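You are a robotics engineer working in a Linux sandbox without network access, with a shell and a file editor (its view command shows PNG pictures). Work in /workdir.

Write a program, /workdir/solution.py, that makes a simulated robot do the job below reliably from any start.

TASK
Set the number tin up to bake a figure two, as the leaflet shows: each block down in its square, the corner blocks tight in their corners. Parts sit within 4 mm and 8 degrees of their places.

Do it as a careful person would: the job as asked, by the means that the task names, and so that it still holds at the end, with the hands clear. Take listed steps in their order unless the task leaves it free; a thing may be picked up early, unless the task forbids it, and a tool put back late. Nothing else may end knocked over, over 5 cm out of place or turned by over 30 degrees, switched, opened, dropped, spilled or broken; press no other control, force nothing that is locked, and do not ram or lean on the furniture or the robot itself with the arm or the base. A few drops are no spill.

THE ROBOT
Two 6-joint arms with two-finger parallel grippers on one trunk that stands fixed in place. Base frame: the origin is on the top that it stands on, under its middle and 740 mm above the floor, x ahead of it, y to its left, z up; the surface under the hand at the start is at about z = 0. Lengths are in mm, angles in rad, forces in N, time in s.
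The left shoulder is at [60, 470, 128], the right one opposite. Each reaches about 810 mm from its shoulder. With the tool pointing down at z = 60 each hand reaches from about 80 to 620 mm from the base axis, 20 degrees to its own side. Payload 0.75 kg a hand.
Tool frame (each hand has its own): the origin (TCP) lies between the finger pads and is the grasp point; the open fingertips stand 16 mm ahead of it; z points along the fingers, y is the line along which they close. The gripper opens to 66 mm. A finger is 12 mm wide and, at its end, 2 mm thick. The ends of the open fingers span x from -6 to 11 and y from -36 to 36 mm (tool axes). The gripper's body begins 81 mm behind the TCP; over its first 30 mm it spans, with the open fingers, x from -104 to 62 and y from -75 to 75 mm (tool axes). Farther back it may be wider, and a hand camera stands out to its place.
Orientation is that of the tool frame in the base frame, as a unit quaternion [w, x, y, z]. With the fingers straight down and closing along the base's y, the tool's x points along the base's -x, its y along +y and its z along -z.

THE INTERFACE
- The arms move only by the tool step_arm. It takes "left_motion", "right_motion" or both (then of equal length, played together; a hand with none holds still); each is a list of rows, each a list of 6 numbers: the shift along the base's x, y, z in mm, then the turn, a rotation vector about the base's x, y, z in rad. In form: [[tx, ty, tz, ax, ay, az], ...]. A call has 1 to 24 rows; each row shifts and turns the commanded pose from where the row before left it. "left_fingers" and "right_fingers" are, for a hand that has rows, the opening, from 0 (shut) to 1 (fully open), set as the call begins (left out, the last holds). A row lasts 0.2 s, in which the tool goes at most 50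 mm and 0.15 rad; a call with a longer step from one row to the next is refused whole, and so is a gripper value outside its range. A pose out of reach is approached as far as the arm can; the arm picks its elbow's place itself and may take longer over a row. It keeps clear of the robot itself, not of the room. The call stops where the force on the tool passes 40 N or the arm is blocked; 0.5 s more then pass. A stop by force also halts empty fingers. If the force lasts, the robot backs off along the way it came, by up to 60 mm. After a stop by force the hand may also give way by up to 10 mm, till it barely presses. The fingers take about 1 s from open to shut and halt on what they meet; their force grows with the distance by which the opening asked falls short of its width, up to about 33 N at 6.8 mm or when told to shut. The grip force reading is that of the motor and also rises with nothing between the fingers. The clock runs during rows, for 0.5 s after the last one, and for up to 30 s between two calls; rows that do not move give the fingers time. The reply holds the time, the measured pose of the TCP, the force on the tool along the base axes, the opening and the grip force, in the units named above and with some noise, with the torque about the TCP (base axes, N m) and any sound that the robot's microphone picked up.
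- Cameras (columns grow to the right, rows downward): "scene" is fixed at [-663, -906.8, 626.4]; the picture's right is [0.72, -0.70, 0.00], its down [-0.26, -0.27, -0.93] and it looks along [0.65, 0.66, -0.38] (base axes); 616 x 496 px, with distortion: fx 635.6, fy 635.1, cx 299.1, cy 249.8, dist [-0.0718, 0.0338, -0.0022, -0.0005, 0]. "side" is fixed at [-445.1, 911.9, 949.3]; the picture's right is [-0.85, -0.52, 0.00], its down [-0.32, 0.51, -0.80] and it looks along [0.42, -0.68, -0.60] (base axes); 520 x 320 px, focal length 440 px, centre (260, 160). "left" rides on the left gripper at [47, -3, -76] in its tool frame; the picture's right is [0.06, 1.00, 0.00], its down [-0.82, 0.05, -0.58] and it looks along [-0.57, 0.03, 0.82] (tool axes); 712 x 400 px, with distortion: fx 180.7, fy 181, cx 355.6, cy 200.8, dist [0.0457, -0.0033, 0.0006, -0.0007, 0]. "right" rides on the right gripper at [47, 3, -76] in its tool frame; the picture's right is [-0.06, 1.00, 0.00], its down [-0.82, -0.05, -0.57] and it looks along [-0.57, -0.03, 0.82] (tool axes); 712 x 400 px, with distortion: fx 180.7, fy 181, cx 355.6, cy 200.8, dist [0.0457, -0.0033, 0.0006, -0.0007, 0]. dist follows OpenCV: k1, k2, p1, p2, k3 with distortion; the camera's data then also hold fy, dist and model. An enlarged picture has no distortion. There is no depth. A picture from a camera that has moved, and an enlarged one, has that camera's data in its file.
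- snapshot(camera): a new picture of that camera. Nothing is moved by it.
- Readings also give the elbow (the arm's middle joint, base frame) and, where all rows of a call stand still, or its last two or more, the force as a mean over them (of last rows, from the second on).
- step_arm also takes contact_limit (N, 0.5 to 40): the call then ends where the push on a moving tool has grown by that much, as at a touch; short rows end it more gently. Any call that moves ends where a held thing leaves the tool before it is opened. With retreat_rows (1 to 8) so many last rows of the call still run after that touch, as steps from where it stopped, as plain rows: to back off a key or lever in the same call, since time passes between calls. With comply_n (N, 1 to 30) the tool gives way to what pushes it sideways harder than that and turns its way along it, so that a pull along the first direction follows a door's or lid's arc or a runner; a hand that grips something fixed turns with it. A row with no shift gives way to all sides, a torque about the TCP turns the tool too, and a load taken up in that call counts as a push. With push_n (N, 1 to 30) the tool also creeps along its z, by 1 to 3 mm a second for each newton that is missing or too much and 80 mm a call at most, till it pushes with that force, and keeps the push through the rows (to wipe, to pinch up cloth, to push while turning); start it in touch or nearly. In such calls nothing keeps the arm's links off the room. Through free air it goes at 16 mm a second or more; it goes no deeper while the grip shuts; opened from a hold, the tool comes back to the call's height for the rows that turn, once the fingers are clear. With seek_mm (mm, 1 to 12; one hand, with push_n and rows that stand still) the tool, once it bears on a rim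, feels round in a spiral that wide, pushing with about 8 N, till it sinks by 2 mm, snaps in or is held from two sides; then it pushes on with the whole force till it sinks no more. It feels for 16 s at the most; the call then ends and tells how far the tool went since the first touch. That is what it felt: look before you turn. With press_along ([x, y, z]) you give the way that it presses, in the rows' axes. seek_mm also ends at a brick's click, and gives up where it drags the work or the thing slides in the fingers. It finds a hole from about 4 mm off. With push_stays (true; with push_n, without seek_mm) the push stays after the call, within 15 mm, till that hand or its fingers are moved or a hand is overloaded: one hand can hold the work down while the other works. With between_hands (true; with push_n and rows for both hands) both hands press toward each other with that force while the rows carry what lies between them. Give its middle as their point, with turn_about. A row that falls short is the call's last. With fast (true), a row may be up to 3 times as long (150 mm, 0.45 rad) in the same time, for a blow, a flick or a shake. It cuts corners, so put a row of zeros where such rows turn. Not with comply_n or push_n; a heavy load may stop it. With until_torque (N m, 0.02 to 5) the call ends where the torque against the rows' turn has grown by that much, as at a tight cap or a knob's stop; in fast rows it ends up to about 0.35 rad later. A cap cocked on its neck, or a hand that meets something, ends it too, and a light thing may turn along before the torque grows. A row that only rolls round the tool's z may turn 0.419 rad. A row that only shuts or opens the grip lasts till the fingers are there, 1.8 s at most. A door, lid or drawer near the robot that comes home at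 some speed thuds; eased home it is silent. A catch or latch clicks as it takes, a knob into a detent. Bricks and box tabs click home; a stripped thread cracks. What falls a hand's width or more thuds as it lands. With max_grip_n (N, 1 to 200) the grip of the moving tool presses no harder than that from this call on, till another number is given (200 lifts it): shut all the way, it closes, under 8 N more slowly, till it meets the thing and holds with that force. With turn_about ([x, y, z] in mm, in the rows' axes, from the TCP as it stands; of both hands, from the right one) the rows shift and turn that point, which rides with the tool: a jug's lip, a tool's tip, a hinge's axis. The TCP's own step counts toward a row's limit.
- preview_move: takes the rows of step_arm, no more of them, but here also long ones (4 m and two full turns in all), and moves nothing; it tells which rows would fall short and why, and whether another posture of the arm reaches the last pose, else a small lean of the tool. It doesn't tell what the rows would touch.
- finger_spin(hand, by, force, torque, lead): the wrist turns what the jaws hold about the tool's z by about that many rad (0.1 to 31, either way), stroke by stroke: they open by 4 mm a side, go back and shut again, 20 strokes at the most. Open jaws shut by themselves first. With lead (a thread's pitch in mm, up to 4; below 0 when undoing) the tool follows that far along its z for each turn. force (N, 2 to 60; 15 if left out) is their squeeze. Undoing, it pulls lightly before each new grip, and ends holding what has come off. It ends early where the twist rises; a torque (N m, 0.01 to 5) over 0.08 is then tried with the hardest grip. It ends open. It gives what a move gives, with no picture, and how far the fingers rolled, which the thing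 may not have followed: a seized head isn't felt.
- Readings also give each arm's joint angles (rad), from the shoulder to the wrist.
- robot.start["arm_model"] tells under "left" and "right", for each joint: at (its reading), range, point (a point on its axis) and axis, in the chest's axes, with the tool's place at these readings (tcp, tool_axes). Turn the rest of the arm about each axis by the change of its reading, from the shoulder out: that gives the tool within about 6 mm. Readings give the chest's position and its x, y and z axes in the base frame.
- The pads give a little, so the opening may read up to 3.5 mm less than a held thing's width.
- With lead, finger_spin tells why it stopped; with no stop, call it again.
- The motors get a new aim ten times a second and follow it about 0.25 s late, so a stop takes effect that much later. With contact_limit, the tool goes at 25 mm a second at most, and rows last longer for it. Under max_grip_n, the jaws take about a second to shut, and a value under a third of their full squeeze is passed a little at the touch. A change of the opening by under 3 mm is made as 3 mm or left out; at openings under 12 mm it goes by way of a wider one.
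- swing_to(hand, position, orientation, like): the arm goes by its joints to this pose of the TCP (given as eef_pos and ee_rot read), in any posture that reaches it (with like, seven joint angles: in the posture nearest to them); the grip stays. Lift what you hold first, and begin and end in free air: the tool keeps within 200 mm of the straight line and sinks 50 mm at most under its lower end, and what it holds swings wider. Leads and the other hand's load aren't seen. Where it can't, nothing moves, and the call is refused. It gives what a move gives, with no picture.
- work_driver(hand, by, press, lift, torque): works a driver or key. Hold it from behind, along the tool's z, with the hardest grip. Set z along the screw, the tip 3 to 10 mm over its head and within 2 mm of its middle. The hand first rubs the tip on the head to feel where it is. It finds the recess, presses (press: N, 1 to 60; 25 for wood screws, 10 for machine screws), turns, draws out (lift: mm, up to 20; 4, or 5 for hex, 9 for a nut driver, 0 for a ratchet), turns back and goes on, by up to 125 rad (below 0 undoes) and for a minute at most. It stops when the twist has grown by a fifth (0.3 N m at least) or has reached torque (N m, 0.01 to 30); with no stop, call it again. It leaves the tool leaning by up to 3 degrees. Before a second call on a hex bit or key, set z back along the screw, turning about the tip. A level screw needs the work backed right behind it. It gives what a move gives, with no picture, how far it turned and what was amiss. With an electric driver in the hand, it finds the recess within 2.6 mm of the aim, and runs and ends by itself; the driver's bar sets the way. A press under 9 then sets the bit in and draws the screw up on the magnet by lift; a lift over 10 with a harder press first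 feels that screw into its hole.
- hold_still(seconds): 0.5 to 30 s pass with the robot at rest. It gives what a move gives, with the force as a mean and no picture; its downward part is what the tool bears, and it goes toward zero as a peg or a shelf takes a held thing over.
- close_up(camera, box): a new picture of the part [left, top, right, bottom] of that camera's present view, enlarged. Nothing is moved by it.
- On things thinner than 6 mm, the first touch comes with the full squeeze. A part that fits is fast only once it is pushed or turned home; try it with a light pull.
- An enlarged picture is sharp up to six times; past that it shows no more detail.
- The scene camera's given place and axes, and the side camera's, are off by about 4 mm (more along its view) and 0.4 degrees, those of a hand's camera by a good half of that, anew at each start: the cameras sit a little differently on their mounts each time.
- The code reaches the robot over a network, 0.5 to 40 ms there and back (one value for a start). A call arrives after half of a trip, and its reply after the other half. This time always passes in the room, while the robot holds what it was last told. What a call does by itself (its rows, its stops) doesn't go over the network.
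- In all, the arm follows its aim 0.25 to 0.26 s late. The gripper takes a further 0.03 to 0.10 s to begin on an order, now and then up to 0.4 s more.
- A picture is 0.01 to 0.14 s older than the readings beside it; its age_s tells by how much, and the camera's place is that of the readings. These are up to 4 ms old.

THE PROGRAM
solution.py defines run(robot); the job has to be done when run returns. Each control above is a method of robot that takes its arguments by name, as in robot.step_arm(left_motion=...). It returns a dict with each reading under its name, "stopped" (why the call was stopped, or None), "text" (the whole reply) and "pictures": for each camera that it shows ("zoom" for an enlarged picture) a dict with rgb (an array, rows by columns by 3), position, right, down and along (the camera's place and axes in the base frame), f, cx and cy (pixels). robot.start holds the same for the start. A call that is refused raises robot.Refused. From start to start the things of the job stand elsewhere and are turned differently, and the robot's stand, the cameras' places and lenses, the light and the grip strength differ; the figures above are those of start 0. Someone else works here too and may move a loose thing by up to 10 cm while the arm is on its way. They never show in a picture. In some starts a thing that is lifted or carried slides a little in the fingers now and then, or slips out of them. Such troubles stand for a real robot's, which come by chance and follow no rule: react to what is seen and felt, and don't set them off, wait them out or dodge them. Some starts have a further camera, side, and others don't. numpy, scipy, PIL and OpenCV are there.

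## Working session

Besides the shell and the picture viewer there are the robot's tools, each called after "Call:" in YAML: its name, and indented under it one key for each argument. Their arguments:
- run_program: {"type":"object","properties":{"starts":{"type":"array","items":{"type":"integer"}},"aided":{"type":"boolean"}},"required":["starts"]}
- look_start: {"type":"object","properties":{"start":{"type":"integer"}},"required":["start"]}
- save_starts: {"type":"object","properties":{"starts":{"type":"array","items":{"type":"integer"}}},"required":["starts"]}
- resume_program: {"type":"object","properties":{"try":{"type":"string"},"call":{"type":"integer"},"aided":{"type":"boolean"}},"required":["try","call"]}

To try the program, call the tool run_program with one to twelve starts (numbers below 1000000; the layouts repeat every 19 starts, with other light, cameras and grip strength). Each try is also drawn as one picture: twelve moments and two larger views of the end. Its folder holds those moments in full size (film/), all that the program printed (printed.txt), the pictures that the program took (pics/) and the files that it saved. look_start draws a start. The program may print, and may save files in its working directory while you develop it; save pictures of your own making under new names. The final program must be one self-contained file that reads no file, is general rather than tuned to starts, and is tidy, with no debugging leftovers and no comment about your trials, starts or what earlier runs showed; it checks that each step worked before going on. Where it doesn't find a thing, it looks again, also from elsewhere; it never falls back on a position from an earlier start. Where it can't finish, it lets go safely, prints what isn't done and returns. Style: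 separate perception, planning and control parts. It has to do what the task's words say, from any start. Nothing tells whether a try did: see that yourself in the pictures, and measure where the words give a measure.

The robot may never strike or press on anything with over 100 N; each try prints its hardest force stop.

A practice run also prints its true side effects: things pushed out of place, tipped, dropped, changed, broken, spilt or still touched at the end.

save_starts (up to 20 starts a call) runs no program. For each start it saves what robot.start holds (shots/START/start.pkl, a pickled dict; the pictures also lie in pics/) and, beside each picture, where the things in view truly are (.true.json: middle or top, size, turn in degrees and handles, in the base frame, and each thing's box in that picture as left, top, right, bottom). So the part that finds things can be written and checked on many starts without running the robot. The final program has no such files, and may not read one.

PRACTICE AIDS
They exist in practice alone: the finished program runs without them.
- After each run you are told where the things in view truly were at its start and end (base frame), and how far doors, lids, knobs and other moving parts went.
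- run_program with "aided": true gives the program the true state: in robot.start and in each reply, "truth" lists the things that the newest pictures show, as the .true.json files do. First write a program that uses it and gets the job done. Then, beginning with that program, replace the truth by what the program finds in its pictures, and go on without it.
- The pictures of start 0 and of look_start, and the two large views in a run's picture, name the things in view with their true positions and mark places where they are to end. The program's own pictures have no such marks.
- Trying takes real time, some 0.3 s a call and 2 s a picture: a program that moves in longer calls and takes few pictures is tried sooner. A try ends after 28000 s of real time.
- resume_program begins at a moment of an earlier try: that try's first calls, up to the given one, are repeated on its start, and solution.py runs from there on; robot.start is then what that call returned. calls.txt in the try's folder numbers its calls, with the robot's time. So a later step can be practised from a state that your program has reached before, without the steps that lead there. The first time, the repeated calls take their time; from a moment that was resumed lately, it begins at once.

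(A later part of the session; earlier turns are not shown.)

```bash
cd /workdir; grep -n "Trying" runs/029_start6010/log.txt; n=$(grep -n "force on the tool" runs/029_start6010/log.txt | head -1 | cut -d: -f1); sed -n "$((n-45)),$((n+25))p" runs/029_start6010/log.txt | cut -c1-200
```

```text
311:Trying again: a move was stopped: stopped in row 8 (right hand): the held thing left the tool; the commanded pose is now the measured one.
376:Trying again: a move was stopped: stopped in row 3 (right hand): the force on the tool passed its limit at 40 N (the readings are from after the stop); the commanded pose is now the measured one.
389:Trying again: a move fell short.
      tin near hits 98 support 0.55 doubt 1.00
      tin hits 172 support 0.97 moved [-4.8 -2.6 -0.3] [-0.3  0.6 -0. ]
   z 98: off aim [ 2.1  2.5 -1. ] [-0.3 -0.8  0.2]
    [pic 205]
        worths [0.79 0.78 0.79 0.79]
      held worth 0.79 moved [0.2 0.2 0.1] [-0.2  0.1  0.2]
      tin hits 152 support 0.98 moved [0.5 1.  0.1] [ 0.1 -0.1 -0.4]
   z 60: off aim [2.1 0.7 2.1] [ 0.2 -0.1 -0. ]
    [pic 209]
        worths [0.81 0.82 0.81 0.81]
      held worth 0.81 moved [ 0.1 -0.6 -0.5] [ 0.1 -0.1 -0.3]
      tin hits 129 support 0.98 moved [0.6 0.3 0.2] [ 0.   0.1 -0.5]
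   z 16: off aim [ 0.3  0.8 -0.2] [-0.2 -0.1  0.9]
    [pic 211]
        worths [0.88 0.87 0.87 0.87]
      held worth 0.88 moved [-0.2 -0.  -0.5] [0.3 0.  0. ]
      tin hits 121 support 0.98 moved [0.4 0.2 0.1] [-0.  -0.  -0.1]
   z 10: off aim [-0.7  1.  -1. ] [-0.1  0.1  0.1]
   settled [-1.2 -0.8 -0.4]
   pressed [-0.5  1.4 -1.5]
    [pic 217]
        worths [0.82 0.84 0.82 0.81]
      held worth 0.82 moved [-0.   0.6  0.3] [-0.4 -0.3  0.1]
      tin hits 114 support 0.98 moved [-0.1  0.4 -0.2] [ 0.1  0.  -0.1]
   z 4: off aim [ 1.1  0.5 -1.5] [-0.2 -0.3  0.1]
    [pic 220]
      tin hits 121 support 0.98 moved [-0.  -0.1 -0. ] [ 0. -0.  0.]
        worths [0.82 0.85 0.85 0.86 0.82]
      seat top right corner: [0.5 0.5 0. ] [-0.1 -0.1  0. ]
    [pic 222]
      tin hits 169 support 1.00 moved [-0.9 -0.4  0.3] [0.  0.  0.5]
        worths [0.87 0.9  0.9  0.86 0.86]
      seat top right corner: [ 0.6  0.4 -0. ] [-0. -0. -0.]
middle left corner: right cost 32.0 width 45.4 tilt 90 from [ 185. -402.   18.] leaning 89 
    [pic 224]
      corner at [ 185. -402.   18.] worth -1.26 moved [ 0.8  1.8 -3. ] [-1.1 -1.1  0.3]
      unseen corner [ 185. -402.   18.] tilt 89 shown 1.00 again True
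middle left corner: right cost 29.0 width 45.4 tilt 90 from [ 197. -386.   17.] leaning 92 
    [pic 227]
      corner at [ 197. -386.   17.] worth 0.94 moved [-5.1 -3.4 -1. ] [-0.4 -0.4 -1. ]
    [pic 229]
      corner at [ 191. -389.   17.] worth 0.92 moved [-0.  -1.8  0.6] [-0.7  1.2 -0.4]
    [pic 231]
      corner at [ 191. -391.   18.] worth 0.93 moved [-0.4 -0.9  0.1] [-0.2 -0.1 -0.2]
   grasp miss [1.7 1.5 6.8]
Trying again: a move was stopped: stopped in row 3 (right hand): the force on the tool passed its limit at 40 N (the readings are from after the stop); the commanded pose is now the measured one.
    [pic 235]
      corner at [ 190. -392.   18.] worth 0.90 moved [ 3.5  6.8 -1.9] [1.5 0.8 2.5]
      corner at [ 125. -172.   22.] worth -1.21 moved [ 3.6 -0.6  1.4] [ 1.5 -2.9  0.6]
      unseen corner [ 125. -172.   22.] tilt 90 shown 0.51 again False
middle left corner: right cost 30.1 width 15.0 tilt 45 from [ 195. -385.   15.] leaning 93 
    [pic 239]
      corner at [ 195. -385.   15.] worth -1.38 moved [ 5.6 -2.   0.3] [-0.6  0.4 -1.8]
      corner at [ 125. -172.   22.] worth -1.10 moved [-2.4 -1.7 -4.6] [-1.3  1.5  0.1]
      unseen corner [ 195. -385.   15.] tilt 93 shown 1.00 again True
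      unseen corner [ 125. -172.   22.] tilt 90 shown 0.55 again False
    [pic 241]
      corner at [ 210. -382.   27.] worth 0.89 moved [-1.7 -1.5 -1.7] [-0.3  0.1 -0.4]
Trying again: a move fell short.
    [pic 245]
      corner at [ 208. -384.   25.] worth -1.27 moved [-0.7  1.4  8.6] [-0.4  1.8  2.5]
      unseen corner [ 208. -384.   25.] tilt 91 shown 1.00 again True
middle left corner: right cost 32.0 width 45.4 tilt 90 from [ 188. -393.   12.] leaning 91 
    [pic 248]
      corner at [ 188. -393.   12.] worth 0.92 moved [3.7 3.1 5.5] [ 1.  -0.8 -2. ]
    [pic 250]
      corner at [ 191. -390.   17.] worth 0.87 moved [-0.4 -1.3 -0.2] [-0.8 -0.1  0.2]
    [pic 252]
      corner at [ 190. -391.   18.] worth 0.72 moved [-0.6 -1.7 -0.2] [-0.1  1.  -0.5]
   grasp miss [0.  0.1 2.6]
    [pic 254]
```

```bash
cd /workdir; cat dev/t58.py; cat dev/t37.py; sed -n '/^# Planning/,/^# Control/p' /tmp/final_v1.py
```

```text
from devlib import *
run,a,b=sys.argv[1],int(sys.argv[2]),int(sys.argv[3])
L,M=pickle.load(open(rundir(run)+'/log.pkl','rb'))
for n,k,r in M:
    if a<=n<=b:
        s='right' if 'right_motion' in k else 'left'; p=np.array(r[s+'_eef_pos'])
        t=min([x for x in r['truth'] if 'tin block' in x['name']],key=lambda x:length((x['centre']-p+30*Z)))
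        print(n,s[0],len(k[s+'_motion']),k.get(s+'_fingers') and round(k[s+'_fingers']*66),p,rotq(r[s+'_ee_rot'])[:,2].round(2),np.array(r[s+'_contact_force']),r[s+'_gripper_width'],t['centre'],t['yaw'],t['tilt'])
from devlib import *
ims=[]
for a in sys.argv[1:]:
    run,ns=a.split(':'); L=looks(run); K=sorted(L)
    for n in map(int,ns.split(',')):
        v,sc,load=replay(run,L[n]); im=canvas(v)
        for b in sc.loose(): draw(im,v,b.shape,b.pose,1,(255,120,0),sc.things(b))
        if load: draw(im,v,load.shape,v.tool@load.pose,1,(255,120,0),sc.things())
        if n!=K[-1]:
            _,s2,l2=replay(run,L[K[K.index(n)+1]])
            for b in s2.loose(): draw(im,v,b.shape,b.pose,1,(0,0,255),s2.things(b))
            if l2 and load: draw(im,v,l2.shape,v.tool@l2.pose,1,(0,0,255),s2.things())
        cv2.putText(im,f'{run}:{n}',(5,20),0,0.7,(0,255,255),2); ims.append(im)
cv2.imwrite('/tmp/v.png',mont(ims,2))
# Planning
# ======================================================================================

DOWN = np.diag([-1.0, 1.0, -1.0])           # the tool pointing down and closing along y
CAMERA = np.array([47.0, 0.0, -76.0])       # the hand's camera, in the tool's frame
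CAMERA_AXES = np.array([[0, -0.82, -0.57], [1, 0, 0], [0, -0.57, 0.82]])
SIGHT = unit([-0.1, 0.0, 1.0])              # the middle of what the fingers leave it to see
KNOB_OPENING = 38.0                         # of the fingers on their way round a knob
KNOB_GRIP = 58.5                            # how high on a block they hold it
CARRY = 98.0                                # the height of a carried block's underside
OVER_RIBS = 10.5                            # and its height just before it is set down
NUDGE = 48.0                                # how far the fingers go to push a block away
POST_ROOM = 85.0                            # between an arm and the post in the robot's middle
BASE_ROOM = 165.0                           # that a gripper should keep from its own arm's axis

JOINT_LOW = np.array([-2.9, -1.2, 0.3, -2.0, 0.3, -2.85])
JOINT_HIGH = np.array([2.9, 1.33, 2.7, 2.0, 2.12, 2.85])


class Hand:
    """An arm's geometry, and its hand's bias.

    The joints are counted alike for both arms: swing, lean, bend, roll, pitch and spin.
    """

    def __init__(self, side, model, chest):
        points = np.array(model["point"], float)
        self.side, self.outward = side, np.sign(points[1, 1]) * Y
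        self.shoulder = points[1] + chest
        self.upper, self.fore = length(points[3] - points[1]), length(points[5] - points[3])
        self.wrist = length(model["tcp"] - points[5])
        self.bias = Bias()
        self.mishaps = []       # poses of the tool at which a step went wrong

    def reading_at(self, joints):
        swing, lean, bend, roll, pitch, spin = np.moveaxis(joints, -1, 0)
        upper = about(Z, swing) @ about(Y, lean)
        fore = upper @ about(Y, bend)
        tool = fore @ about(Z, roll) @ about(Y, pitch) @ about(Z, spin)
        return pose(self.shoulder + self.upper * upper[..., 2] + self.fore * fore[..., 2]
                    + self.wrist * tool[..., 2], tool)

    def joints_at(self, reading):
        wrist = reading[..., :3, 3] - self.wrist * reading[..., :3, 2] - self.shoulder
        swing = np.arctan2(wrist[..., 1], wrist[..., 0])
        bend = np.arccos(np.clip((dot(wrist, wrist) - self.upper ** 2 - self.fore ** 2)
                                 / (2 * self.upper * self.fore), -1, 1))
        lean = angle_between(wrist, Z) - np.arctan2(self.fore * np.sin(bend),
                                                    self.upper + self.fore * np.cos(bend))
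        rest = about(Y, -lean - bend) @ about(Z, -swing) @ reading[..., :3, :3]
        return np.stack([swing, lean, bend, np.arctan2(rest[..., 1, 2], rest[..., 0, 2]),
                         np.arccos(np.clip(rest[..., 2, 2], -1, 1)),
                         np.arctan2(rest[..., 2, 1], -rest[..., 2, 0])], -1)

    def tool_at(self, joints):
        return self.bias.true(self.reading_at(joints))

    def joints_for(self, tool):
        return self.joints_at(self.bias.as_read(tool))

    def strain(self, tool):
        """How awkward poses of the tool are for the arm; infinite where they are out of reach."""
        joints = self.joints_for(tool)
        foot = self.shoulder[:2]
        span = apply(tool, -self.wrist * Z)[..., :2] - foot
        post = length(foot + np.clip(-span @ foot / dot(span, span), 0, 1)[..., None] * span)
        margins = np.minimum(joints - JOINT_LOW, JOINT_HIGH - joints)
        stretch = 1.5 * (np.cos(JOINT_LOW[2]) - np.cos(joints[..., 2:3]))
        margins = np.concatenate([margins, stretch, (post[..., None] - POST_ROOM) / 200], -1)
        base = length(apply(tool, GRIPPER_ENDS)[..., :2] - foot).min(-1)
        cost = (np.sum(np.maximum(1 - margins / 0.3, 0) ** 2, -1)
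                + 3 * np.maximum(1 - margins.min(-1) / 0.12, 0)
                + 0.5 * joints[..., 3] ** 2 + 0.2 * np.maximum(BASE_ROOM - base, 0))
        for mishap in self.mishaps:
            apart = (tool - mishap)[..., :3, :] / (0.7, 0.7, 0.7, 50)
            cost = cost + 2 * np.exp(-np.sum(apart ** 2, (-1, -2)))
        return np.where(margins.min(-1) > 0, cost, np.inf)


def skin(xs, ys, zs, step=22):
    """Points all over the surface of a box."""
    spans = [np.linspace(a, b, int(np.ceil((b - a) / step)) + 1) for a, b in (xs, ys, zs)]
    points = grid(*spans)
    return points[np.any((points == points[0]) | (points == points[-1]), 1)]


GRIPPER_BODY = np.vstack([
    skin((-24, 30), (-75, 75), (-92, -63)),         # the fingers' rail
    skin((40, 62), (-12, 12), (-88, -66)),          # the camera
    skin((-30, 30), (-24, 24), (-225, -100), 32),   # the motors up to the wrist
    skin((-112, -60), (-22, 22), (-130, -90))])     # the housing opposite the camera
GRIPPER_ENDS = np.array([(0, 0, 0), CAMERA, (0, 60, -80), (0, -60, -80), (-90, 0, -110), (0, 0, -200)])

FINGER = fingers_shape(0).solids[0].wire
GRIPPER = np.vstack([FINGER, FINGER * (1, -1, 1), GRIPPER_BODY])
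GRIPPER_SIDES = np.repeat((0.5, -0.5, 0), (len(FINGER), len(FINGER), len(GRIPPER_BODY)))
GRIPPER_ROOM = np.where(GRIPPER_SIDES, 2 + 0.08 * (FINGER_TIP - GRIPPER[:, 2]), 9.0)


def gripper_points(tools, openings):
    """Points all over the gripper, for each of these poses and openings."""
    apart = np.multiply.outer(openings, GRIPPER_SIDES)
    return apply(tools, GRIPPER) + apart[..., None] * tools[..., None, :3, 1]


def robot_itself(hands):
    """The post in the middle and the bases of the arms."""
    ring = compass(12)
    solids = [Solid.prism(48 * ring, 0, 105),
              Solid(np.vstack([24 * ring + (0, 0, 100), 24 * ring + (-190, 0, 600)]))]
    for hand in hands:
        foot = hand.shoulder * (1, 1, 0)
        solids += [Solid.prism(foot + 108 * ring, 0, 12), Solid.prism(foot + 72 * ring, 0, 80),
                   Solid.prism(foot + 50 * ring, 0, 420)]
    return [Thing(Shape([solid], lines_of(solid, 500, 0)), np.eye(4)) for solid in solids]


def room_around(points, things, floor=0.0, enough=25.0):
    """How far points are from the floor and from the nearest thing, if nearer than enough."""
    flat = points.reshape(-1, 3)
    room = np.minimum(flat[:, 2] - floor, enough)
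    for thing in things:
        corners = apply(thing.pose, thing.shape.corners)
        near = np.flatnonzero(flat[:, 2] < corners[:, 2].max() + enough)
        for axis in (1, 0):
            values, span = flat[near, axis], corners[:, axis]
            near = near[(values > span.min() - enough) & (values < span.max() + enough)]
        room[near] = np.minimum(room[near], thing.distance(flat[near]))
    return room.reshape(points.shape[:-1])


def gripper_room(tools, openings, things, floor=0.0):
    """By how many mm the gripper has more room than it needs, at each of these poses."""
    return np.min(room_around(gripper_points(tools, openings), things, floor) - GRIPPER_ROOM, -1)


def crowding(room):
    return np.where(room < 0, np.inf, 2 * np.maximum(1 - room / 8, 0) ** 2)


def tool_attitudes(tilts, count=24):
    """The tool turned all round the upright, and tilted about the line along which it closes.

    At a tilt above 0 its camera is on the lower side. Returns the rotations and their tilts.
    """
    azimuth, tilt = grid(np.arange(count) * 2 * np.pi / count, np.array(tilts) * DEG).T
    return about(Z, azimuth) @ DOWN @ about(Y, -tilt), tilt


def plan_look(hand, now, target, distance, things, lowest=120.0, prefer=None):
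    """A pose of the tool from which its camera sees a point from above, or None."""
    attitudes, _ = tool_attitudes((-15, 0, 10, 20, 30, 40, 50))
    tools = pose(target - attitudes @ (CAMERA + distance * SIGHT), attitudes)
    way = np.abs(hand.joints_for(tools) - hand.joints_for(now)).max(1)
    cost = (hand.strain(tools) + (angle_between(attitudes @ SIGHT, -Z) / 0.4) ** 2 + 0.3 * way
            + crowding(gripper_room(tools, FULL_OPENING, things) - 8))
    if prefer is not None:
        cost += 8 * angle_between(attitudes[:, :, 0] * (1, 1, 0), prefer) ** 2
    cost[tools[:, 2, 3] < lowest] = np.inf
    return tools[np.argmin(cost)] if np.isfinite(cost.min()) else None


def plan_travel(hand, now, goal, opening, load, things):
    """The joints along a clear way between two poses; load is a thing in the tool's frame."""
    def way_over(stops):
        joints = hand.joints_for(np.array(stops))
        legs = [np.linspace(a, b, 2 + int(np.abs(b - a).max() / 0.03))[1:]
                for a, b in zip(joints, joints[1:])]
        return np.vstack([joints[:1], *legs])

    def least_room(joints):
        tools = hand.tool_at(joints)
        room = gripper_room(tools, opening, things)
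        if load is not None:
            carried = apply(tools @ load.pose, load.shape.wire)
            room = np.minimum(room, room_around(carried, things).min(1) - 3)
        return np.min(room - np.minimum(min(room[0], room[-1]) - 2, 5))

    routes = [[now, goal]]
    routes += [[now, raised(hand, now, by), raised(hand, goal, by), goal] for by in (25, 60, 110)]
    routes.append([now, raised(hand, now, 60), resting_pose(hand), raised(hand, goal, 60), goal])
    return next((way for way in map(way_over, routes) if least_room(way) >= 0), None)


def raised(hand, tool, by):
    """The tool higher up, and as far to a side as the arm needs it to be to get there."""
    offsets = np.vstack([0 * X, *(far * compass(12) for far in (15, 30, 60, 100))])
    tools = shifted(tool, by * Z + offsets)
    costs = hand.strain(tools) + length(offsets) / 10
    return tools[np.argmin(costs)] if np.isfinite(costs.min()) else tool


def resting_pose(hand):
    """High up at the hand's own side, out of the other one's way."""
    return pose(hand.shoulder * (1, 1, 0) + (230, 0, 290), DOWN)


@dataclass(frozen=True, eq=False)
class Place:
    """Where a block belongs in the tin.

    home tells, for the tin's x and y, on which side it has a wall or a neighbour to meet.
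    A block whose place is tight on both sides goes in twisted.
    """
    name: str
    shape: BlockShape
    cell: tuple
    yaw: float
    home: tuple
    twist: float = 0.0

    @property
    def pose(self):
        return flat_pose(self.cell[0] * PITCH, self.cell[1] * PITCH, TIN_FLOOR, self.yaw)

    def entry(self, height, share=1.0):
        """The block on its way in: clear of all sides at share 1, over its place at share 0."""
        at = turned(self.pose, Z * self.twist * share, apply(self.pose, self.shape.knob))
        outline = self.shape.body.corners
        jut = np.max(apply(at, outline)[:, :2] * self.home, 0) \
            - np.max(apply(self.pose, outline)[:, :2] * self.home, 0)
        least = 0.7 if self.shape is CORNER else 0.0
        gap = least + (4.0 - least) * share
        return shifted(at, (*(-(jut + gap) * self.home), height - TIN_FLOOR))

    def miss(self, at):
        """By which shift and turn a block's pose in the tin's frame is off this place."""
        return difference(self.pose, self.shape.nearest_twin(at, self.pose)[0])

    def seats(self, at, slack=1.0):
        """Whether a block at this pose in the tin's frame is down in this place, not up on a rib."""
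        shift, spin = self.miss(at)
        misses = np.array([np.abs(shift[:2]).max(), shift[2], length(spin[:2]), abs(spin[2])])
        return np.all(misses < slack * np.array([1.7, 2.5, 1.4 * DEG, 2.5 * DEG]))

    def has_room_for(self, at):
        """Whether a block at this pose in the tin's frame keeps out of the walls and neighbours."""
        return np.max(self.miss(at)[0][:2] * self.home) < 1.6

    def is_near(self, at):
        """Whether a block at this pose in the tin's frame only needs to be set down anew."""
        shift, spin = self.miss(at)
        return length(shift) < 9 and length(spin) < 12 * DEG

    def is_blocked_by(self, shape, at):
        """Whether a block at this pose in the tin's frame is in the way of this place."""
        outline = apply(at, shape.wire) * (1, 1, 0) + BLOCK_TOP / 2 * Z
        return min(Thing(self.shape, self.entry(TIN_FLOOR, share)).distance(outline).min()
                   for share in (0, 1)) < 2


FIGURE_TWO = (
    Place("upper left square", SQUARE, (1, 1), 0, (0, 1)),
    Place("upper middle square", SQUARE, (1, 0), 0, (0, 1)),
    Place("lower right square", SQUARE, (-1, -1), 0, (0, -1)),
    Place("lower middle square", SQUARE, (-1, 0), 0, (0, -1)),
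    Place("top left corner", CORNER, (2, 1), 180 * DEG, (1, 1), -30 * DEG),
    Place("top right corner", CORNER, (2, -1), 90 * DEG, (1, -1)),
    Place("middle left corner", CORNER, (0, 1), 180 * DEG, (1, 1)),
    Place("middle right corner", CORNER, (0, -1), 0, (-1, -1)))


def opening_for(width):
    """How far the fingers open on their way round a thing of this width."""
    return np.clip(width + 12, KNOB_OPENING, FULL_OPENING)


@dataclass
class Grasps:
    """Poses of the tool in a block's frame, with the widths held, the openings and costs; or just one."""
    tools: np.ndarray
    widths: np.ndarray
    openings: np.ndarray
    costs: np.ndarray

    def __getitem__(self, which):
        return Grasps(*(values[which] for values in vars(self).values()))

    def __add__(self, other):
        return Grasps(*map(np.concatenate, zip(astuple(self), astuple(other))))

    @property
    def by_knob(self):
        return self.widths < 3 * KNOB_RADIUS

    @classmethod
    def alike(cls, tools, width, opening, cost):
        tools = tools.reshape(-1, 4, 4)
        return cls(tools, *(np.broadcast_to(value, len(tools)) + 0.0 for value in (width, opening, cost)))


def knob_grasps(shape, opening, count=24, higher=0.0, short=0.0):
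< truncated lines 315-330 >
...side_grasps(shape, heights, margin, short):
    """The fingers close across the body at one of these heights, opened a margin wider than it is."""
    for axis in shape.across:
        ends = shape.body.corners @ axis
        points = (ends.min() + ends.max()) / 2 * axis + np.outer(heights, Z)
        yield body_grasps(points, axis, np.ptp(ends), np.ptp(ends) + margin, short)


def workable(shape, grasps):
    """Those of some grasps with which the gripper gets round the block itself."""
    room = np.inf
    for back, openings in product((0, 8, 16, 24, 32), (grasps.widths + 1, grasps.openings)):
        points = gripper_points(backed(grasps.tools, back), openings)
        body, _, head, neck = (solid.distance(points) for solid in shape.solids)
        body[np.outer(~grasps.by_knob, GRIPPER_SIDES != 0)] = np.inf
        knob = np.where(grasps.by_knob[:, None], np.inf, np.minimum(head, neck))
        room = np.minimum(room, np.min(np.minimum(body, knob) - GRIPPER_ROOM, 1))
    grasps.costs += np.maximum(1 - room / 2, 0)
    return grasps[room > -0.5]


@lru_cache
def grasps_of(shape):
    """The usual ways to hold a block: by its knob or, if it lies awkwardly, by its body."""
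    tips = (shape.body.corners[:1 if shape is SQUARE else 3] - shape.knob) * (1, 1, 0)
    points = shape.knob + np.maximum(length(tips) / 2, 14)[:, None] * unit(tips) + BLOCK_TOP / 2 * Z
    grasps = knob_grasps(shape, KNOB_OPENING) + body_grasps(points, Z, BLOCK_TOP, opening_for(BLOCK_TOP), 4)
    return workable(shape, sum(side_grasps(shape, shape.middle[2:], 12, 8), grasps))


@lru_cache
def tight_grasps_of(shape):
    """More ways to hold a block, with the fingers' very tips and hardly opened, for where room is short."""
    steps = np.arange(-21, 22, 4)
    points = grid(steps, steps, [BLOCK_TOP / 2])
    points = points[(shape.body.distance(points) < -2.5) & (length((points - shape.knob)[:, :2]) > 12)]
    grasps = knob_grasps(shape, 2 * KNOB_RADIUS + 6, 48, 3.5, 4)
    grasps += body_grasps(points, Z, BLOCK_TOP, BLOCK_TOP + 6, 4)
    return workable(shape, sum(side_grasps(shape, (12, 19, 26, 33, 40), 7, 4), grasps))


def backed(tool, by):
    """The tool drawn back along its fingers."""
    return tool @ pose(-by * Z)


def pose_costs(hand, ways, openings, things, floor):
    """What it costs a hand to pass some poses in a row. ways has a stack of choices for each."""
    costs = (angle_between(ways[0][..., :3, 2], -Z) / (30 * DEG)) ** 2
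    possible = costs < 5
    costs[possible] += np.max([hand.strain(way[possible]) for way in ways], 0)
    possible &= np.isfinite(costs)
    room = np.where(possible, np.inf, -1.0)
    openings = np.broadcast_to(openings, costs.shape)
    for way in ways:
        clear = room >= 0
        room[clear] = np.minimum(room[clear], gripper_room(way[clear], openings[clear], things, floor))
    return costs + crowding(room)


def grasp_costs(hand, poses, grasps, things, floor=0.0):
    """What it costs to take a block up from, or to set it down at, each pose with each grasp."""
    tools = poses[..., None, :, :] @ grasps.tools
    ways = tools, backed(tools, 30), backed(tools, 70), shifted(tools, CARRY * Z)
    return grasps.costs + pose_costs(hand, ways, grasps.openings, things, floor)


def insert_costs(hand, place, grasps, scene, without):
    """What it costs to put a block into its place with each grasp."""
    stops = scene.tin.pose @ np.array([place.pose, place.entry(10), place.entry(CARRY)])
    inside = [block for block in scene.blocks if block is not without and scene.holds(block.middle)]
    things = [thing for thing in scene.obstacles() if thing not in scene.blocks] + inside
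    tools = stops[0] @ grasps.tools
    costs = pose_costs(hand, stops[:, None] @ grasps.tools, grasps.openings, things, 0.0)
    costs += 2 * (angle_between(tools[:, :3, 2], -Z) / (30 * DEG)) ** 2
    costs[~grasps.by_knob | (costs > 12)] = np.inf
    block = Thing(place.shape, stops[0])
    for i in np.flatnonzero(np.isfinite(costs)):
        costs[i] += 40 * np.exp(-lines_in_sight(tools[i], scene.tin, [block, *inside]) / 14)
        costs[i] += 4 * np.exp(-lines_in_sight(tools[i], block, [scene.tin, *inside]) / 8)
    return grasps.costs + costs


def lines_in_sight(tool, thing, others):
    """How many line points of a thing a hand would see from a pose, in the worst direction."""
    eye = apply(tool, CAMERA)
    points, tangents, *_ = thing.shape.lines_from(apply(inverse(thing.pose), eye))
    points = apply(thing.pose, points)
    right, down, along = ((apply(inverse(tool), points) - CAMERA) @ CAMERA_AXES).T
    seen = (np.abs(right) < 0.95 * along) & (down < 0) & (down > -1.05 * along)
    if isinstance(thing.shape, BlockShape):
        seen &= points[:, 2] < thing.pose[2, 3] + BLOCK_TOP - 0.01
    for other in (Thing(fingers_shape(2 * KNOB_RADIUS), tool), *others):
        seen[seen] = ~other.hides(eye, points[seen], 0.5)
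    level = tangents[seen, :2]
    return np.linalg.eigvalsh(level.T @ level)[0]


def plan_overview(hand, tool, load, scene):
    """The nearest pose, toward the tin's middle, where a hand sees the tin well past its load."""
    def lines(tool):
        others = [Thing(load.shape, tool @ load.pose), *scene.blocks]
        return min(lines_in_sight(tool, scene.tin, others), 70) if np.isfinite(hand.strain(tool)) else 0

    inward = (scene.tin.pose[:3, 3] - apply(tool, load.middle)) * (1, 1, 0)
    return max(shifted(tool, np.outer((0, 0.4, 0.7, 1), inward)), key=lines)


def search_spots(scene):
    """Points over all parts of the table where a block could lie, and a few along the tin."""
    spots = grid(np.arange(-20, 560, 35), np.arange(-490, 491, 35), [20])
    spots = spots[room_around(spots, scene.obstacles(), -100) > 15]
    spots = spots[[not scene.holds(spot) for spot in spots]]
    return np.vstack([spots, apply(scene.tin.pose, grid((-85, 0, 85), [0], [0]))])


def poses_aside(shape, attitudes, scene, without):
    """Poses of a block in these attitudes at the few roomiest spots to both sides of the tin."""
    spots = grid(np.arange(150, 400, 15), np.arange(-405, 406, 15), [30])
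    room = room_around(spots, scene.obstacles(without), -200, 110)
    drawback = np.abs(np.abs(spots[:, 1]) - 230) / 8 + 3 * np.maximum(50 - scene.off_edges(spots), 0)
    heights = BOARD_TOP / 2 - np.min(attitudes[:, 2] @ (shape.corners - shape.middle).T, 1)
    poses = [np.zeros((0, 4, 4))]
    for side in (-1, 1, -1, 1):
        merit = np.where((spots[:, 1] * side > 0) & (room >= 60), room - drawback, -np.inf)
        spot = spots[np.argmax(merit)]
        if np.isfinite(merit.max()) and not scene.holds(spot):
            poses.append(pose(spot * (1, 1, 0) + np.outer(heights, Z) - attitudes @ shape.middle, attitudes))
            room = np.minimum(room, length(spots - spot) - 30)
    return np.vstack(poses)


def parking_poses(shape, scene, without):
    """Poses at which a block can be set down for a new grasp, and what each costs."""
    attitudes = shape.resting_attitudes(12)
    spots = apply(scene.tin.pose, grid(np.arange(-100, 101, 25), (-46, -23, 0, 23, 46), [TIN_RIB]))
    inside = pose(spots[:, None] - attitudes[0] @ shape.knob, attitudes[0]).reshape(-1, 4, 4)
    room = room_around(apply(inside, shape.wire), scene.obstacles(without), -100).min(1)
    aside = poses_aside(shape, np.vstack(attitudes), scene, without)
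    return np.vstack([inside[room > 6], aside]), np.r_[1 + crowding(room[room > 6] - 6), np.zeros(len(aside))]


def stop_costs(hand, poses, grasps, scene, without):
    """Like grasp_costs, at poses to park a block at. In the tin the hand should not lean far."""
    inside = np.array([scene.holds(at[:3, 3]) for at in poses], bool)
    leans = angle_between(grasps.tools[:, :3, 2], -Z) > 35 * DEG
    return grasp_costs(hand, poses, grasps, scene.obstacles(without)) + 8.0 * np.outer(inside, leans)


STOP_COST = 6.0         # of setting a block down for a new grasp


@dataclass
class Start:
    """How the move of a block begins. twin is that of its look-alike poses which is meant."""
    cost: float
    hand: Hand
    grasp: Grasps
    block: Thing
    twin: np.ndarray


def cheapest_start(hands, scene, blocks, onward=None, choice=grasps_of):
    """The best way to take up one of the blocks, given what it costs each hand to go on with each grasp."""
    starts = []
    for block in blocks:
        twins, grasps = block.pose @ block.shape.symmetries, choice(block.shape)
        for hand in hands:
            costs = grasp_costs(hand, twins, grasps, scene.obstacles(block), min(block.lowest, BOARD_TOP))
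            costs += onward[hand] if onward else 0
            twin, grasp = np.unravel_index(np.argmin(costs), costs.shape)
            starts.append(Start(costs.min(), hand, grasps[grasp], block, twins[twin]))
    return min(starts, key=lambda start: start.cost)


def plan_stops(hands, scene, place, without):
    """What the way to a place costs by way of up to three stops for a new grasp.

    Returns the poses to stop at, the cost from each of them, and that with each hand's grasps.
    """
    grasps = grasps_of(place.shape)
    poses, fees = parking_poses(place.shape, scene, without)
    holds = {hand: stop_costs(hand, poses, grasps, scene, without) for hand in hands}
    onward = inserts = {hand: insert_costs(hand, place, grasps, scene, without) for hand in hands}
    for _ in range(3):
        rest = STOP_COST + fees + np.min([holds[hand] + onward[hand] for hand in hands], (0, 2))
        onward = {hand: np.minimum(inserts[hand], np.min(holds[hand] + rest[:, None], 0, initial=np.inf))
                  for hand in hands}
    return poses, rest, onward


def plan_start(hands, scene, blocks, place):
    """How to begin the cheapest chain of grasps and stops that takes one of some blocks to a place."""
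    inserts = {hand: insert_costs(hand, place, grasps_of(place.shape), scene, blocks[0]) for hand in hands}
    start = cheapest_start(hands, scene, blocks, inserts)
    for block in sorted(blocks, key=lambda block: tilt_of(block.pose) > 45 * DEG):
        if start.cost > STOP_COST + 2:
            other = cheapest_start(hands, scene, [block], plan_stops(hands, scene, place, block)[2])
            start = min(start, other, key=lambda start: start.cost)
            if np.isfinite(other.cost):
                break
    return start


def plan_reseat(hands, scene, block, place):
    """How to take hold of a block that is nearly in its place."""
    grasps = grasps_of(place.shape)
    twin = block.shape.nearest_twin(block.pose, scene.tin.pose @ place.pose)[0]
    costs = np.array([insert_costs(hand, place, grasps, scene, block) for hand in hands])
    hand, grasp = np.unravel_index(np.argmin(costs), costs.shape)
    return Start(costs.min(), hands[hand], grasps[grasp], block, twin)


def grasps_on(load, width):
    """The grasp that a hand has of its load, for each of the load's look-alike poses."""
    return Grasps.alike(inverse(load.pose @ load.shape.symmetries), width, opening_for(width), 0)


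def plan_delivery(hands, scene, hand, load, width, place):
    """Where a hand is to take its load: its look-alike pose in the tool's frame that is meant,
    and the pose to set it down at, or None for its place. Returns None if there is no way."""
    grasps = grasps_on(load, width)
    direct = insert_costs(hand, place, grasps, scene, None)
    if direct.min() > STOP_COST + 2:
        poses, rest, _ = plan_stops(hands, scene, place, None)
        costs = stop_costs(hand, poses, grasps, scene, None) + np.minimum(rest, 100)[:, None]
        if costs.min(initial=np.inf) < direct.min():
            stop, twin = np.unravel_index(np.argmin(costs), costs.shape)
            return inverse(grasps.tools[twin]), poses[stop]
    return (inverse(grasps.tools[np.argmin(direct)]), None) if np.isfinite(direct.min()) else None


def plan_aside(scene, hand, load, width):
    """A free pose outside the tin at which a hand can set its load down, or None.

    If the hand cannot have it rest on a face there, it is left to tip onto the nearest one.
    """
    shape = load.shape
    held = tool_attitudes((-40, -20, 0, 20, 40, 60), 12)[0] @ load.pose[:3, :3]
    poses = poses_aside(shape, np.vstack([*shape.resting_attitudes(12), held]), scene, None)
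    if not len(poses):
        return None
    tipping = angle_between(rotate(poses, shape.downs), -Z).min(1)
    costs = grasp_costs(hand, poses, grasps_on(load, width), scene.obstacles())[:, 0]
    costs += tilt_of(poses) + 20 * tipping
    return poses[np.argmin(costs)] if np.isfinite(costs.min()) else None


def plan_clearing(hands, scene, block):
    """How to take up a block that is hemmed in or, first, one of the fewest that have to go; or None."""
    wire = apply(block.pose, block.shape.wire)
    near = [other for other in scene.blocks if other is not block and other.distance(wire).min() < 35]
    for count in range(min(len(near), 3) + 1):
        starts = {group: cheapest_start(hands, scene.lacking(group), [block], choice=tight_grasps_of)
                  for group in combinations(near, count)}
        for group in sorted(starts, key=lambda group: starts[group].cost):
            start = cheapest_start(hands, scene, group) if group else starts[group]
            if np.isfinite(starts[group].cost + start.cost):
                return start
    return None


def plan_nudge(hands, scene, block):
    """How shut fingers can push a block to where it has more room.

    Returns the hand, its pose behind the block and the level way of the push; or None.
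    """
    things, floor = scene.obstacles(block), min(block.lowest, BOARD_TOP)
    attitudes, _ = tool_attitudes((-30, -15, 0, 15, 30, 45))
    ways = unit(np.vstack([attitudes @ side for side in compass(4)]) * (1, 1, 0))
    attitudes = np.tile(attitudes, (4, 1, 1))
    tips = block.middle * (1, 1, 0) + (floor + 14) * Z - np.multiply.outer((60, 50, 40, 30), ways)
    tools = pose(tips - FINGER_TIP * attitudes[:, :, 2], attitudes)
    clear = gripper_room(tools, 0.0, [block], -100) > 2
    tools = tools[np.maximum(np.cumprod(clear, 0).sum(0) - 1, 0), np.arange(len(ways))]
    pushes = np.multiply.outer(np.linspace(0, NUDGE, 5), ways)
    rooms = room_around(apply(block.pose, block.shape.wire) + pushes[:, :, None], things, -100, 40).min(-1)
    free = (rooms.min(0) > np.minimum(rooms[0], 4) - 2) & (rooms[-2:].min(0) > 5)
    worth = np.where(clear[0] & free, rooms[-1] / 4, -np.inf)
    worth -= length(block.middle + NUDGE * ways - 280 * X) / 40
    passed = tools, shifted(tools, NUDGE * ways), backed(tools, 70)
    costs = np.array([pose_costs(hand, passed, 0.0, things, floor) for hand in hands]) - worth
    hand, best = np.unravel_index(np.argmin(costs), costs.shape)
    return (hands[hand], tools[best], NUDGE * ways[best]) if np.isfinite(costs.min()) else None


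# ======================================================================================
# Control
```

```bash
cd /workdir/dev; python t58.py 029_start6010 222 258; python t37.py 029_start6010:224,227,229,231,239,241
```

```text
223 r 17 None [ 240.2 -415.7  133.8] [-0.31  0.08 -0.95] [0.4 0.5 2.6] 38.4 [203.0, -398.0, 25.0] 19.0 90
225 r 3 57 [ 239.6 -415.6  131.9] [-0.32  0.08 -0.94] [-0.7 -0.2  1.2] 57.4 [203.0, -398.0, 25.0] 19.0 90
226 r 11 None [ 249.1 -367.7   81.6] [-0.51 -0.1  -0.85] [-3.9 -1.8 -0.4] 57.4 [203.0, -398.0, 25.0] 19.0 90
228 r 5 None [ 225.8 -375.1   44.2] [-0.5  -0.09 -0.86] [1.2 0.5 2.1] 57.4 [203.0, -398.0, 25.0] 19.0 90
230 r 5 None [ 216.5 -378.6   26.4] [-0.51 -0.09 -0.85] [ 6.8 -1.4 26.1] 56.6 [203.0, -398.0, 25.0] 19.0 90
232 r 3 None [ 216.6 -378.6   26.4] [-0.51 -0.09 -0.86] [ 1.7 -0.2  4.8] 57.4 [203.0, -398.0, 25.0] 19.0 90
233 r 9 None [ 228.6 -376.3  143. ] [-0.51 -0.09 -0.86] [ 0.4 -0.8 -3.7] 57.4 [203.0, -398.0, 25.0] 19.0 90
234 r 8 None [ 288.9 -379.   234.1] [-0.31  0.01 -0.95] [ 0.2 -0.6 -2. ] 57.4 [203.0, -398.0, 25.0] 19.0 90
236 r 3 38 [ 289.2 -379.1  235.6] [-0.31  0.02 -0.95] [ 0.9  0.  -2.2] 38.4 [203.0, -398.0, 25.0] 19.0 90
237 r 24 None [ 223.9 -476.2   67. ] [-0.27  0.7  -0.66] [ 0.4 -0.8  2.7] 38.4 [203.0, -398.0, 25.0] 19.0 90
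238 r 3 None [ 221.6 -474.9   64.9] [-0.25  0.71 -0.66] [ 1.7 -1.7  1.5] 38.4 [203.0, -398.0, 25.0] 19.0 90
240 r 4 None [ 221.6 -440.7   51.5] [-0.18  0.72 -0.67] [ 3.5 -1.3 -1.1] 38.4 [203.0, -398.0, 25.0] 19.0 90
242 r 5 None [ 220.8 -439.1   49.2] [-0.18  0.71 -0.68] [ 1.  -3.  -0.5] 38.4 [203.0, -398.0, 25.0] 19.0 90
243 r 8 None [ 224.6 -461.4  141.6] [-0.17  0.71 -0.68] [ 0.4  0.1 -3.4] 38.4 [203.0, -398.0, 25.0] 19.0 90
244 r 19 None [ 219.2 -353.6  232.1] [-0.05 -0.22 -0.97] [ 0.6  0.  -2.6] 38.4 [203.0, -398.0, 25.0] 19.0 90
246 r 3 57 [ 218.8 -353.6  233.3] [-0.05 -0.22 -0.97] [-0.2 -0.6 -3.2] 57.4 [203.0, -398.0, 25.0] 19.0 90
247 r 17 None [ 221.2 -379.7  101.7] [-0.53 -0.12 -0.84] [1.6 0.9 1.8] 57.4 [203.0, -398.0, 25.0] 19.0 90
249 r 4 None [ 202.7 -384.2   70.8] [-0.51 -0.09 -0.86] [ 4.5  1.4 -0.5] 57.4 [203.0, -398.0, 25.0] 19.0 90
251 r 5 None [ 186.5 -389.8   44. ] [-0.52 -0.11 -0.84] [0.9 0.3 2.6] 57.4 [203.0, -398.0, 25.0] 19.0 90
253 r 3 None [ 184.3 -389.6   44.4] [-0.54 -0.11 -0.84] [-3.1 -0.9  0.3] 57.4 [203.0, -398.0, 25.0] 19.0 90
255 r 3 None [ 187.3 -389.4   45.4] [-0.55 -0.11 -0.83] [-3.7 -1.  -0.2] 57.4 [203.0, -398.0, 25.0] 19.0 90
257 r 3 0.0 [ 187.4 -389.7   45.5] [-0.55 -0.11 -0.83] [-1.  -0.4 -0.2] 43.3 [203.0, -398.0, 25.0] 20.0 90
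258 r 8 None [ 185.6 -388.7  143.4] [-0.54 -0.11 -0.84] [ 1.2 -0.8 -3.8] 43.3 [201.0, -397.0, 124.0] 18.0 90
```

View /tmp/v.png

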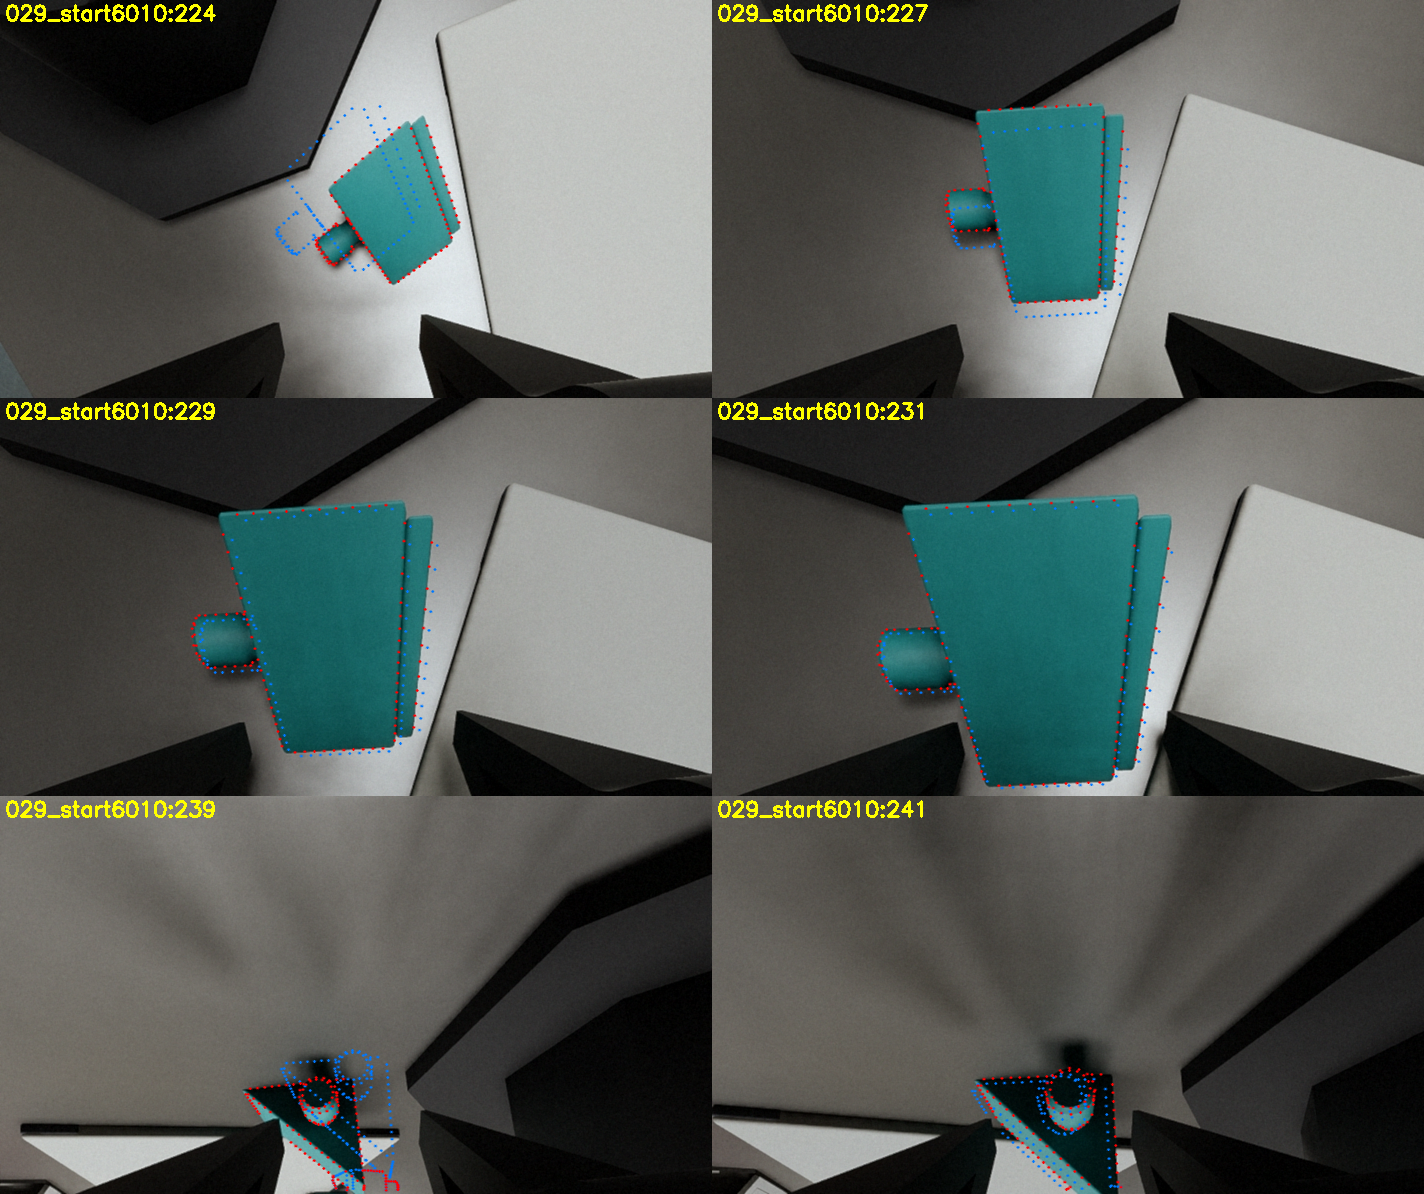

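```bash
cd /workdir; awk '$2>215 && $2<330' runs/028_start6016/calls.txt | tr '\n' ';'; echo; ls runs/028_start6016/pics | sed -n 1,6p; sed -n '/^class Scene/,/^# Planning/p' /tmp/final_v1.py
```

```text
136 218.9 s step_arm;137 218.9 s close_up;138 221.6 s step_arm;139 221.6 s close_up;140 223.0 s step_arm;141 223.0 s close_up;142 224.7 s step_arm;143 226.8 s step_arm;144 226.8 s close_up;145 232.0 s step_arm;146 232.0 s close_up;147 234.3 s step_arm;148 234.3 s close_up;149 236.0 s step_arm;150 236.0 s close_up;151 237.3 s step_arm;152 239.0 s step_arm;153 239.0 s close_up;154 241.7 s step_arm;155 241.7 s close_up;156 244.4 s step_arm;157 244.4 s close_up;158 246.1 s step_arm;159 247.2 s step_arm;160 248.3 s step_arm;161 249.6 s step_arm;162 250.9 s step_arm;163 250.9 s close_up;164 252.6 s step_arm;165 254.1 s step_arm;166 254.1 s close_up;167 255.9 s step_arm;168 257.0 s step_arm;169 258.5 s step_arm;170 258.5 s close_up;171 260.1 s step_arm;172 260.1 s close_up;173 261.9 s step_arm;174 263.4 s step_arm;175 263.4 s close_up;176 265.1 s step_arm;177 266.2 s step_arm;178 267.7 s step_arm;179 269.0 s step_arm;180 269.1 s close_up;181 269.2 s close_up;182 270.9 s step_arm;183 272.0 s step_arm;184 273.1 s step_arm;185 274.6 s step_arm;186 275.9 s step_arm;187 275.9 s close_up;188 277.5 s step_arm;189 279.6 s step_arm;190 279.6 s close_up;191 282.3 s step_arm;192 282.3 s close_up;193 288.8 s step_arm;194 288.8 s close_up;195 290.7 s step_arm;196 290.7 s close_up;197 292.1 s step_arm;198 292.1 s close_up;199 294.0 s step_arm;200 294.0 s close_up;201 296.6 s step_arm;202 296.6 s close_up;203 299.3 s step_arm;204 299.3 s close_up;205 302.0 s step_arm;206 306.5 s step_arm;207 306.5 s close_up;208 308.6 s step_arm;209 309.7 s step_arm;210 310.8 s step_arm;211 311.9 s step_arm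;212 313.0 s step_arm;213 314.1 s step_arm;214 315.2 s step_arm;215 316.4 s step_arm;216 317.7 s step_arm;217 319.2 s step_arm;218 319.2 s close_up;219 323.6 s step_arm;220 323.6 s close_up;221 328.6 s step_arm;
000_left.json
000_left.png
000_right.json
000_right.png
000_scene.json
000_scene.png
class Scene:
    """What is known of the things on the table."""

    def __init__(self, fixtures):
        self.fixtures, self.tin, self.leaflet = fixtures, None, None
        self.boards = []
        self.blocks = []        # all that are known and not in a hand
        self.placed = {}        # those of them that were seen to sit in a place, by place

    def things(self, without=None):
        return [thing for thing in (self.tin, self.leaflet, *self.blocks)
                if thing is not None and thing is not without]

    def obstacles(self, without=None):
        return self.fixtures + self.things(without)

    def lacking(self, blocks):
        """The scene as it would be with some blocks taken away."""
        scene = copy(self)
        for block in blocks:
            scene.drop(block)
        return scene

    def loose(self, shape=None):
        return [block for block in self.blocks
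                if block not in self.placed.values() and shape in (None, block.shape)]

    def loosen(self, block):
        self.placed = {place: other for place, other in self.placed.items() if other is not block}

    def drop(self, block):
        """Forgets a block."""
        self.loosen(block)
        self.blocks = [other for other in self.blocks if other is not block]

    def in_tin(self, at):
        """A pose in the tin's frame."""
        return inverse(self.tin.pose) @ at

    def holds(self, point, margin=0.0):
        """Whether a point lies over the tin's floor, or within a margin of it."""
        apart = np.abs(apply(inverse(self.tin.pose), point)[:2])
        return np.all(apart - margin < (2.5 * PITCH, 1.5 * PITCH))

    def off_edges(self, points):
        """How far points lie from the nearest edge of a board, as seen from above."""
        apart = [np.abs(apply(inverse(board.pose), points)[:, :2]).max(1) for board in self.boards]
        return np.min(np.abs(np.subtract(apart, BOARD_HALF)), 0, initial=np.inf)

    def missing(self):
        """The shapes of which fewer blocks are known than the figure takes."""
        return [shape for shape in (SQUARE, CORNER)
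                if sum(block.shape is shape for block in self.blocks) < 4]

    def take_tin(self, view, fit):
        """Levels the hand by the tin, and moves what is in and by the tin along with it."""
        seen = view.bias.level(view.reading, fit.pose)
        view.locate()
        if self.tin is not None:
            along = [block for block in self.blocks if self.holds(block.middle)]
            if self.leaflet is not None and length(seen[:3, 3] - self.tin.pose[:3, 3]) < 35:
                along.append(self.leaflet)
            for thing in along:
                thing.pose = seen @ self.in_tin(thing.pose)
        self.tin = Thing(TIN, seen)

    def see_tin(self, view, load=None, anywhere=False, least=0.0):
        """Whether the picture shows the tin with at least this support; brings it up to date."""
        held = [Thing(load.shape, view.tool @ load.pose)] if load else []
        fit = find_tin(view, held) if anywhere else find_tin_again(
            view, self.tin.pose, self.loose() + held, list(self.placed.values()))
        if fit is None or fit.support < least:
            return False
        self.take_tin(view, fit)
        return True

    def shown_share(self, view, block):
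        """How much of a block the picture should show."""
        points = block.shape.lines_from(apply(inverse(block.pose), view.eye))[0]
        return view.sees(apply(block.pose, points[::3]), self.things(block)).mean()

    def see_block(self, view, block, least=0.6):
        """How well the picture shows a block about where it was; if well enough, updates its pose."""
        search = BlockSearch(view, block.shape, self.things(block))
        seen, worth = search.best_of(search.refits(block.pose))
        if worth > least:
            block.pose = seen
        return worth

    def see_seated(self, view, block, place):
        """Whether the picture shows a block at a place in the tin, flat or tipped up by a rib."""
        search = BlockSearch(view, block.shape, self.things(block))
        seat = block.shape.nearest_twin(self.tin.pose @ place.pose, block.pose)[0]
        flat = max((search.refit(seat, reach, (2, 2, 0.2, 0.003, 0.003, 0.03)) for reach in (2.5, 5)),
                   key=search.worth)
        guesses = (seat @ pose(3 * way + 1.4 * Z, turn(np.cross(way, Z) * 3.4 * DEG)) for way in compass(4))
        tipped = [search.refit(guess, 2.5, (2, 2, 0.5, 0.03, 0.03, 0.03)) for guess in guesses]
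        tipped = [fit for fit in tipped if place.has_room_for(self.in_tin(fit.pose))]
        seen, worth = search.best_of([flat, *tipped], 0.06)
        if worth > 0.55:
            block.pose = seen
        return worth > 0.55

    def tells_of(self, view, block):
        """Blocks in the tin are only told apart in a picture that was matched to the tin."""
        among = self.holds(block.middle) or any(length(other.middle - block.middle) < 28
                                                for other in self.placed.values())
        return not among or view.bias.doubt(view.reading) < 0.02

    def see_blocks(self, view, thorough=False):
        """Brings the loose blocks in a picture up to date and adds new ones; returns those seen."""
        seen, unseen = [], {}
        for block in filter(lambda block: self.tells_of(view, block), self.loose()):
            shown = self.shown_share(view, block)
            if shown > 0.4 and self.see_block(view, block, 0.72) > 0.72:
                seen.append(block)
            else:
                unseen[block] = shown
        self.blocks = [block for block in self.blocks if block not in unseen]
        found = []
        for shape in (SQUARE, CORNER):
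            found += BlockSearch(view, shape, self.things() + found).all(thorough)
        found = [block for block in found if self.tells_of(view, block)]
        for block in list(unseen):
            same = [new for new in found if new.shape is block.shape
                    and length(new.middle - block.middle) < 30]
            if same:
                block.pose = block.shape.nearest_twin(same[0].pose, block.pose)[0]
                found.remove(same[0])
                seen.append(block)
                self.blocks.append(block)
                del unseen[block]
        self.blocks += found
        self.blocks += [block for block, shown in unseen.items() if shown < 0.75 or found and (
            self.shown_share(view, block) < 0.75 or self.see_block(view, block) > 0.72)]
        return seen + found

    def see_held(self, view, load, steady=True):
        """Whether the picture shows the load, a block in the tool's frame; brings it up to date.

        A steady load is taken to be where it was unless it clearly looks otherwise.
        """
        search, last = BlockSearch(view, load.shape, self.things()), view.tool @ load.pose
        same = search.refit(last, 1.5, (0.6, 0.6, 0.6, 0.01, 0.01, 0.01))
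        seen, worth = search.best_of([same, *search.refits(last)], 0.06 * steady)
        if worth < 0.6:
            swings = turn(grid([0], np.arange(-90, 91, 6), (-12, -6, 0, 6, 12)) * DEG)
            slides = grid(np.arange(-9, 10, 3), [0], np.arange(0, 19, 3))
            poses = view.tool @ pose(PAD + slides[:, None], swings) @ pose(-PAD) @ load.pose
            slipped = search.best_of([same, *search.fits_among(poses.reshape(-1, 4, 4), 30)])
            if slipped[1] > max(worth + 0.15, 0.68):
                seen, worth = slipped
        if worth > 0.5:
            load.pose = inverse(view.tool) @ seen
        return worth > 0.5


# ======================================================================================
# Planning
```

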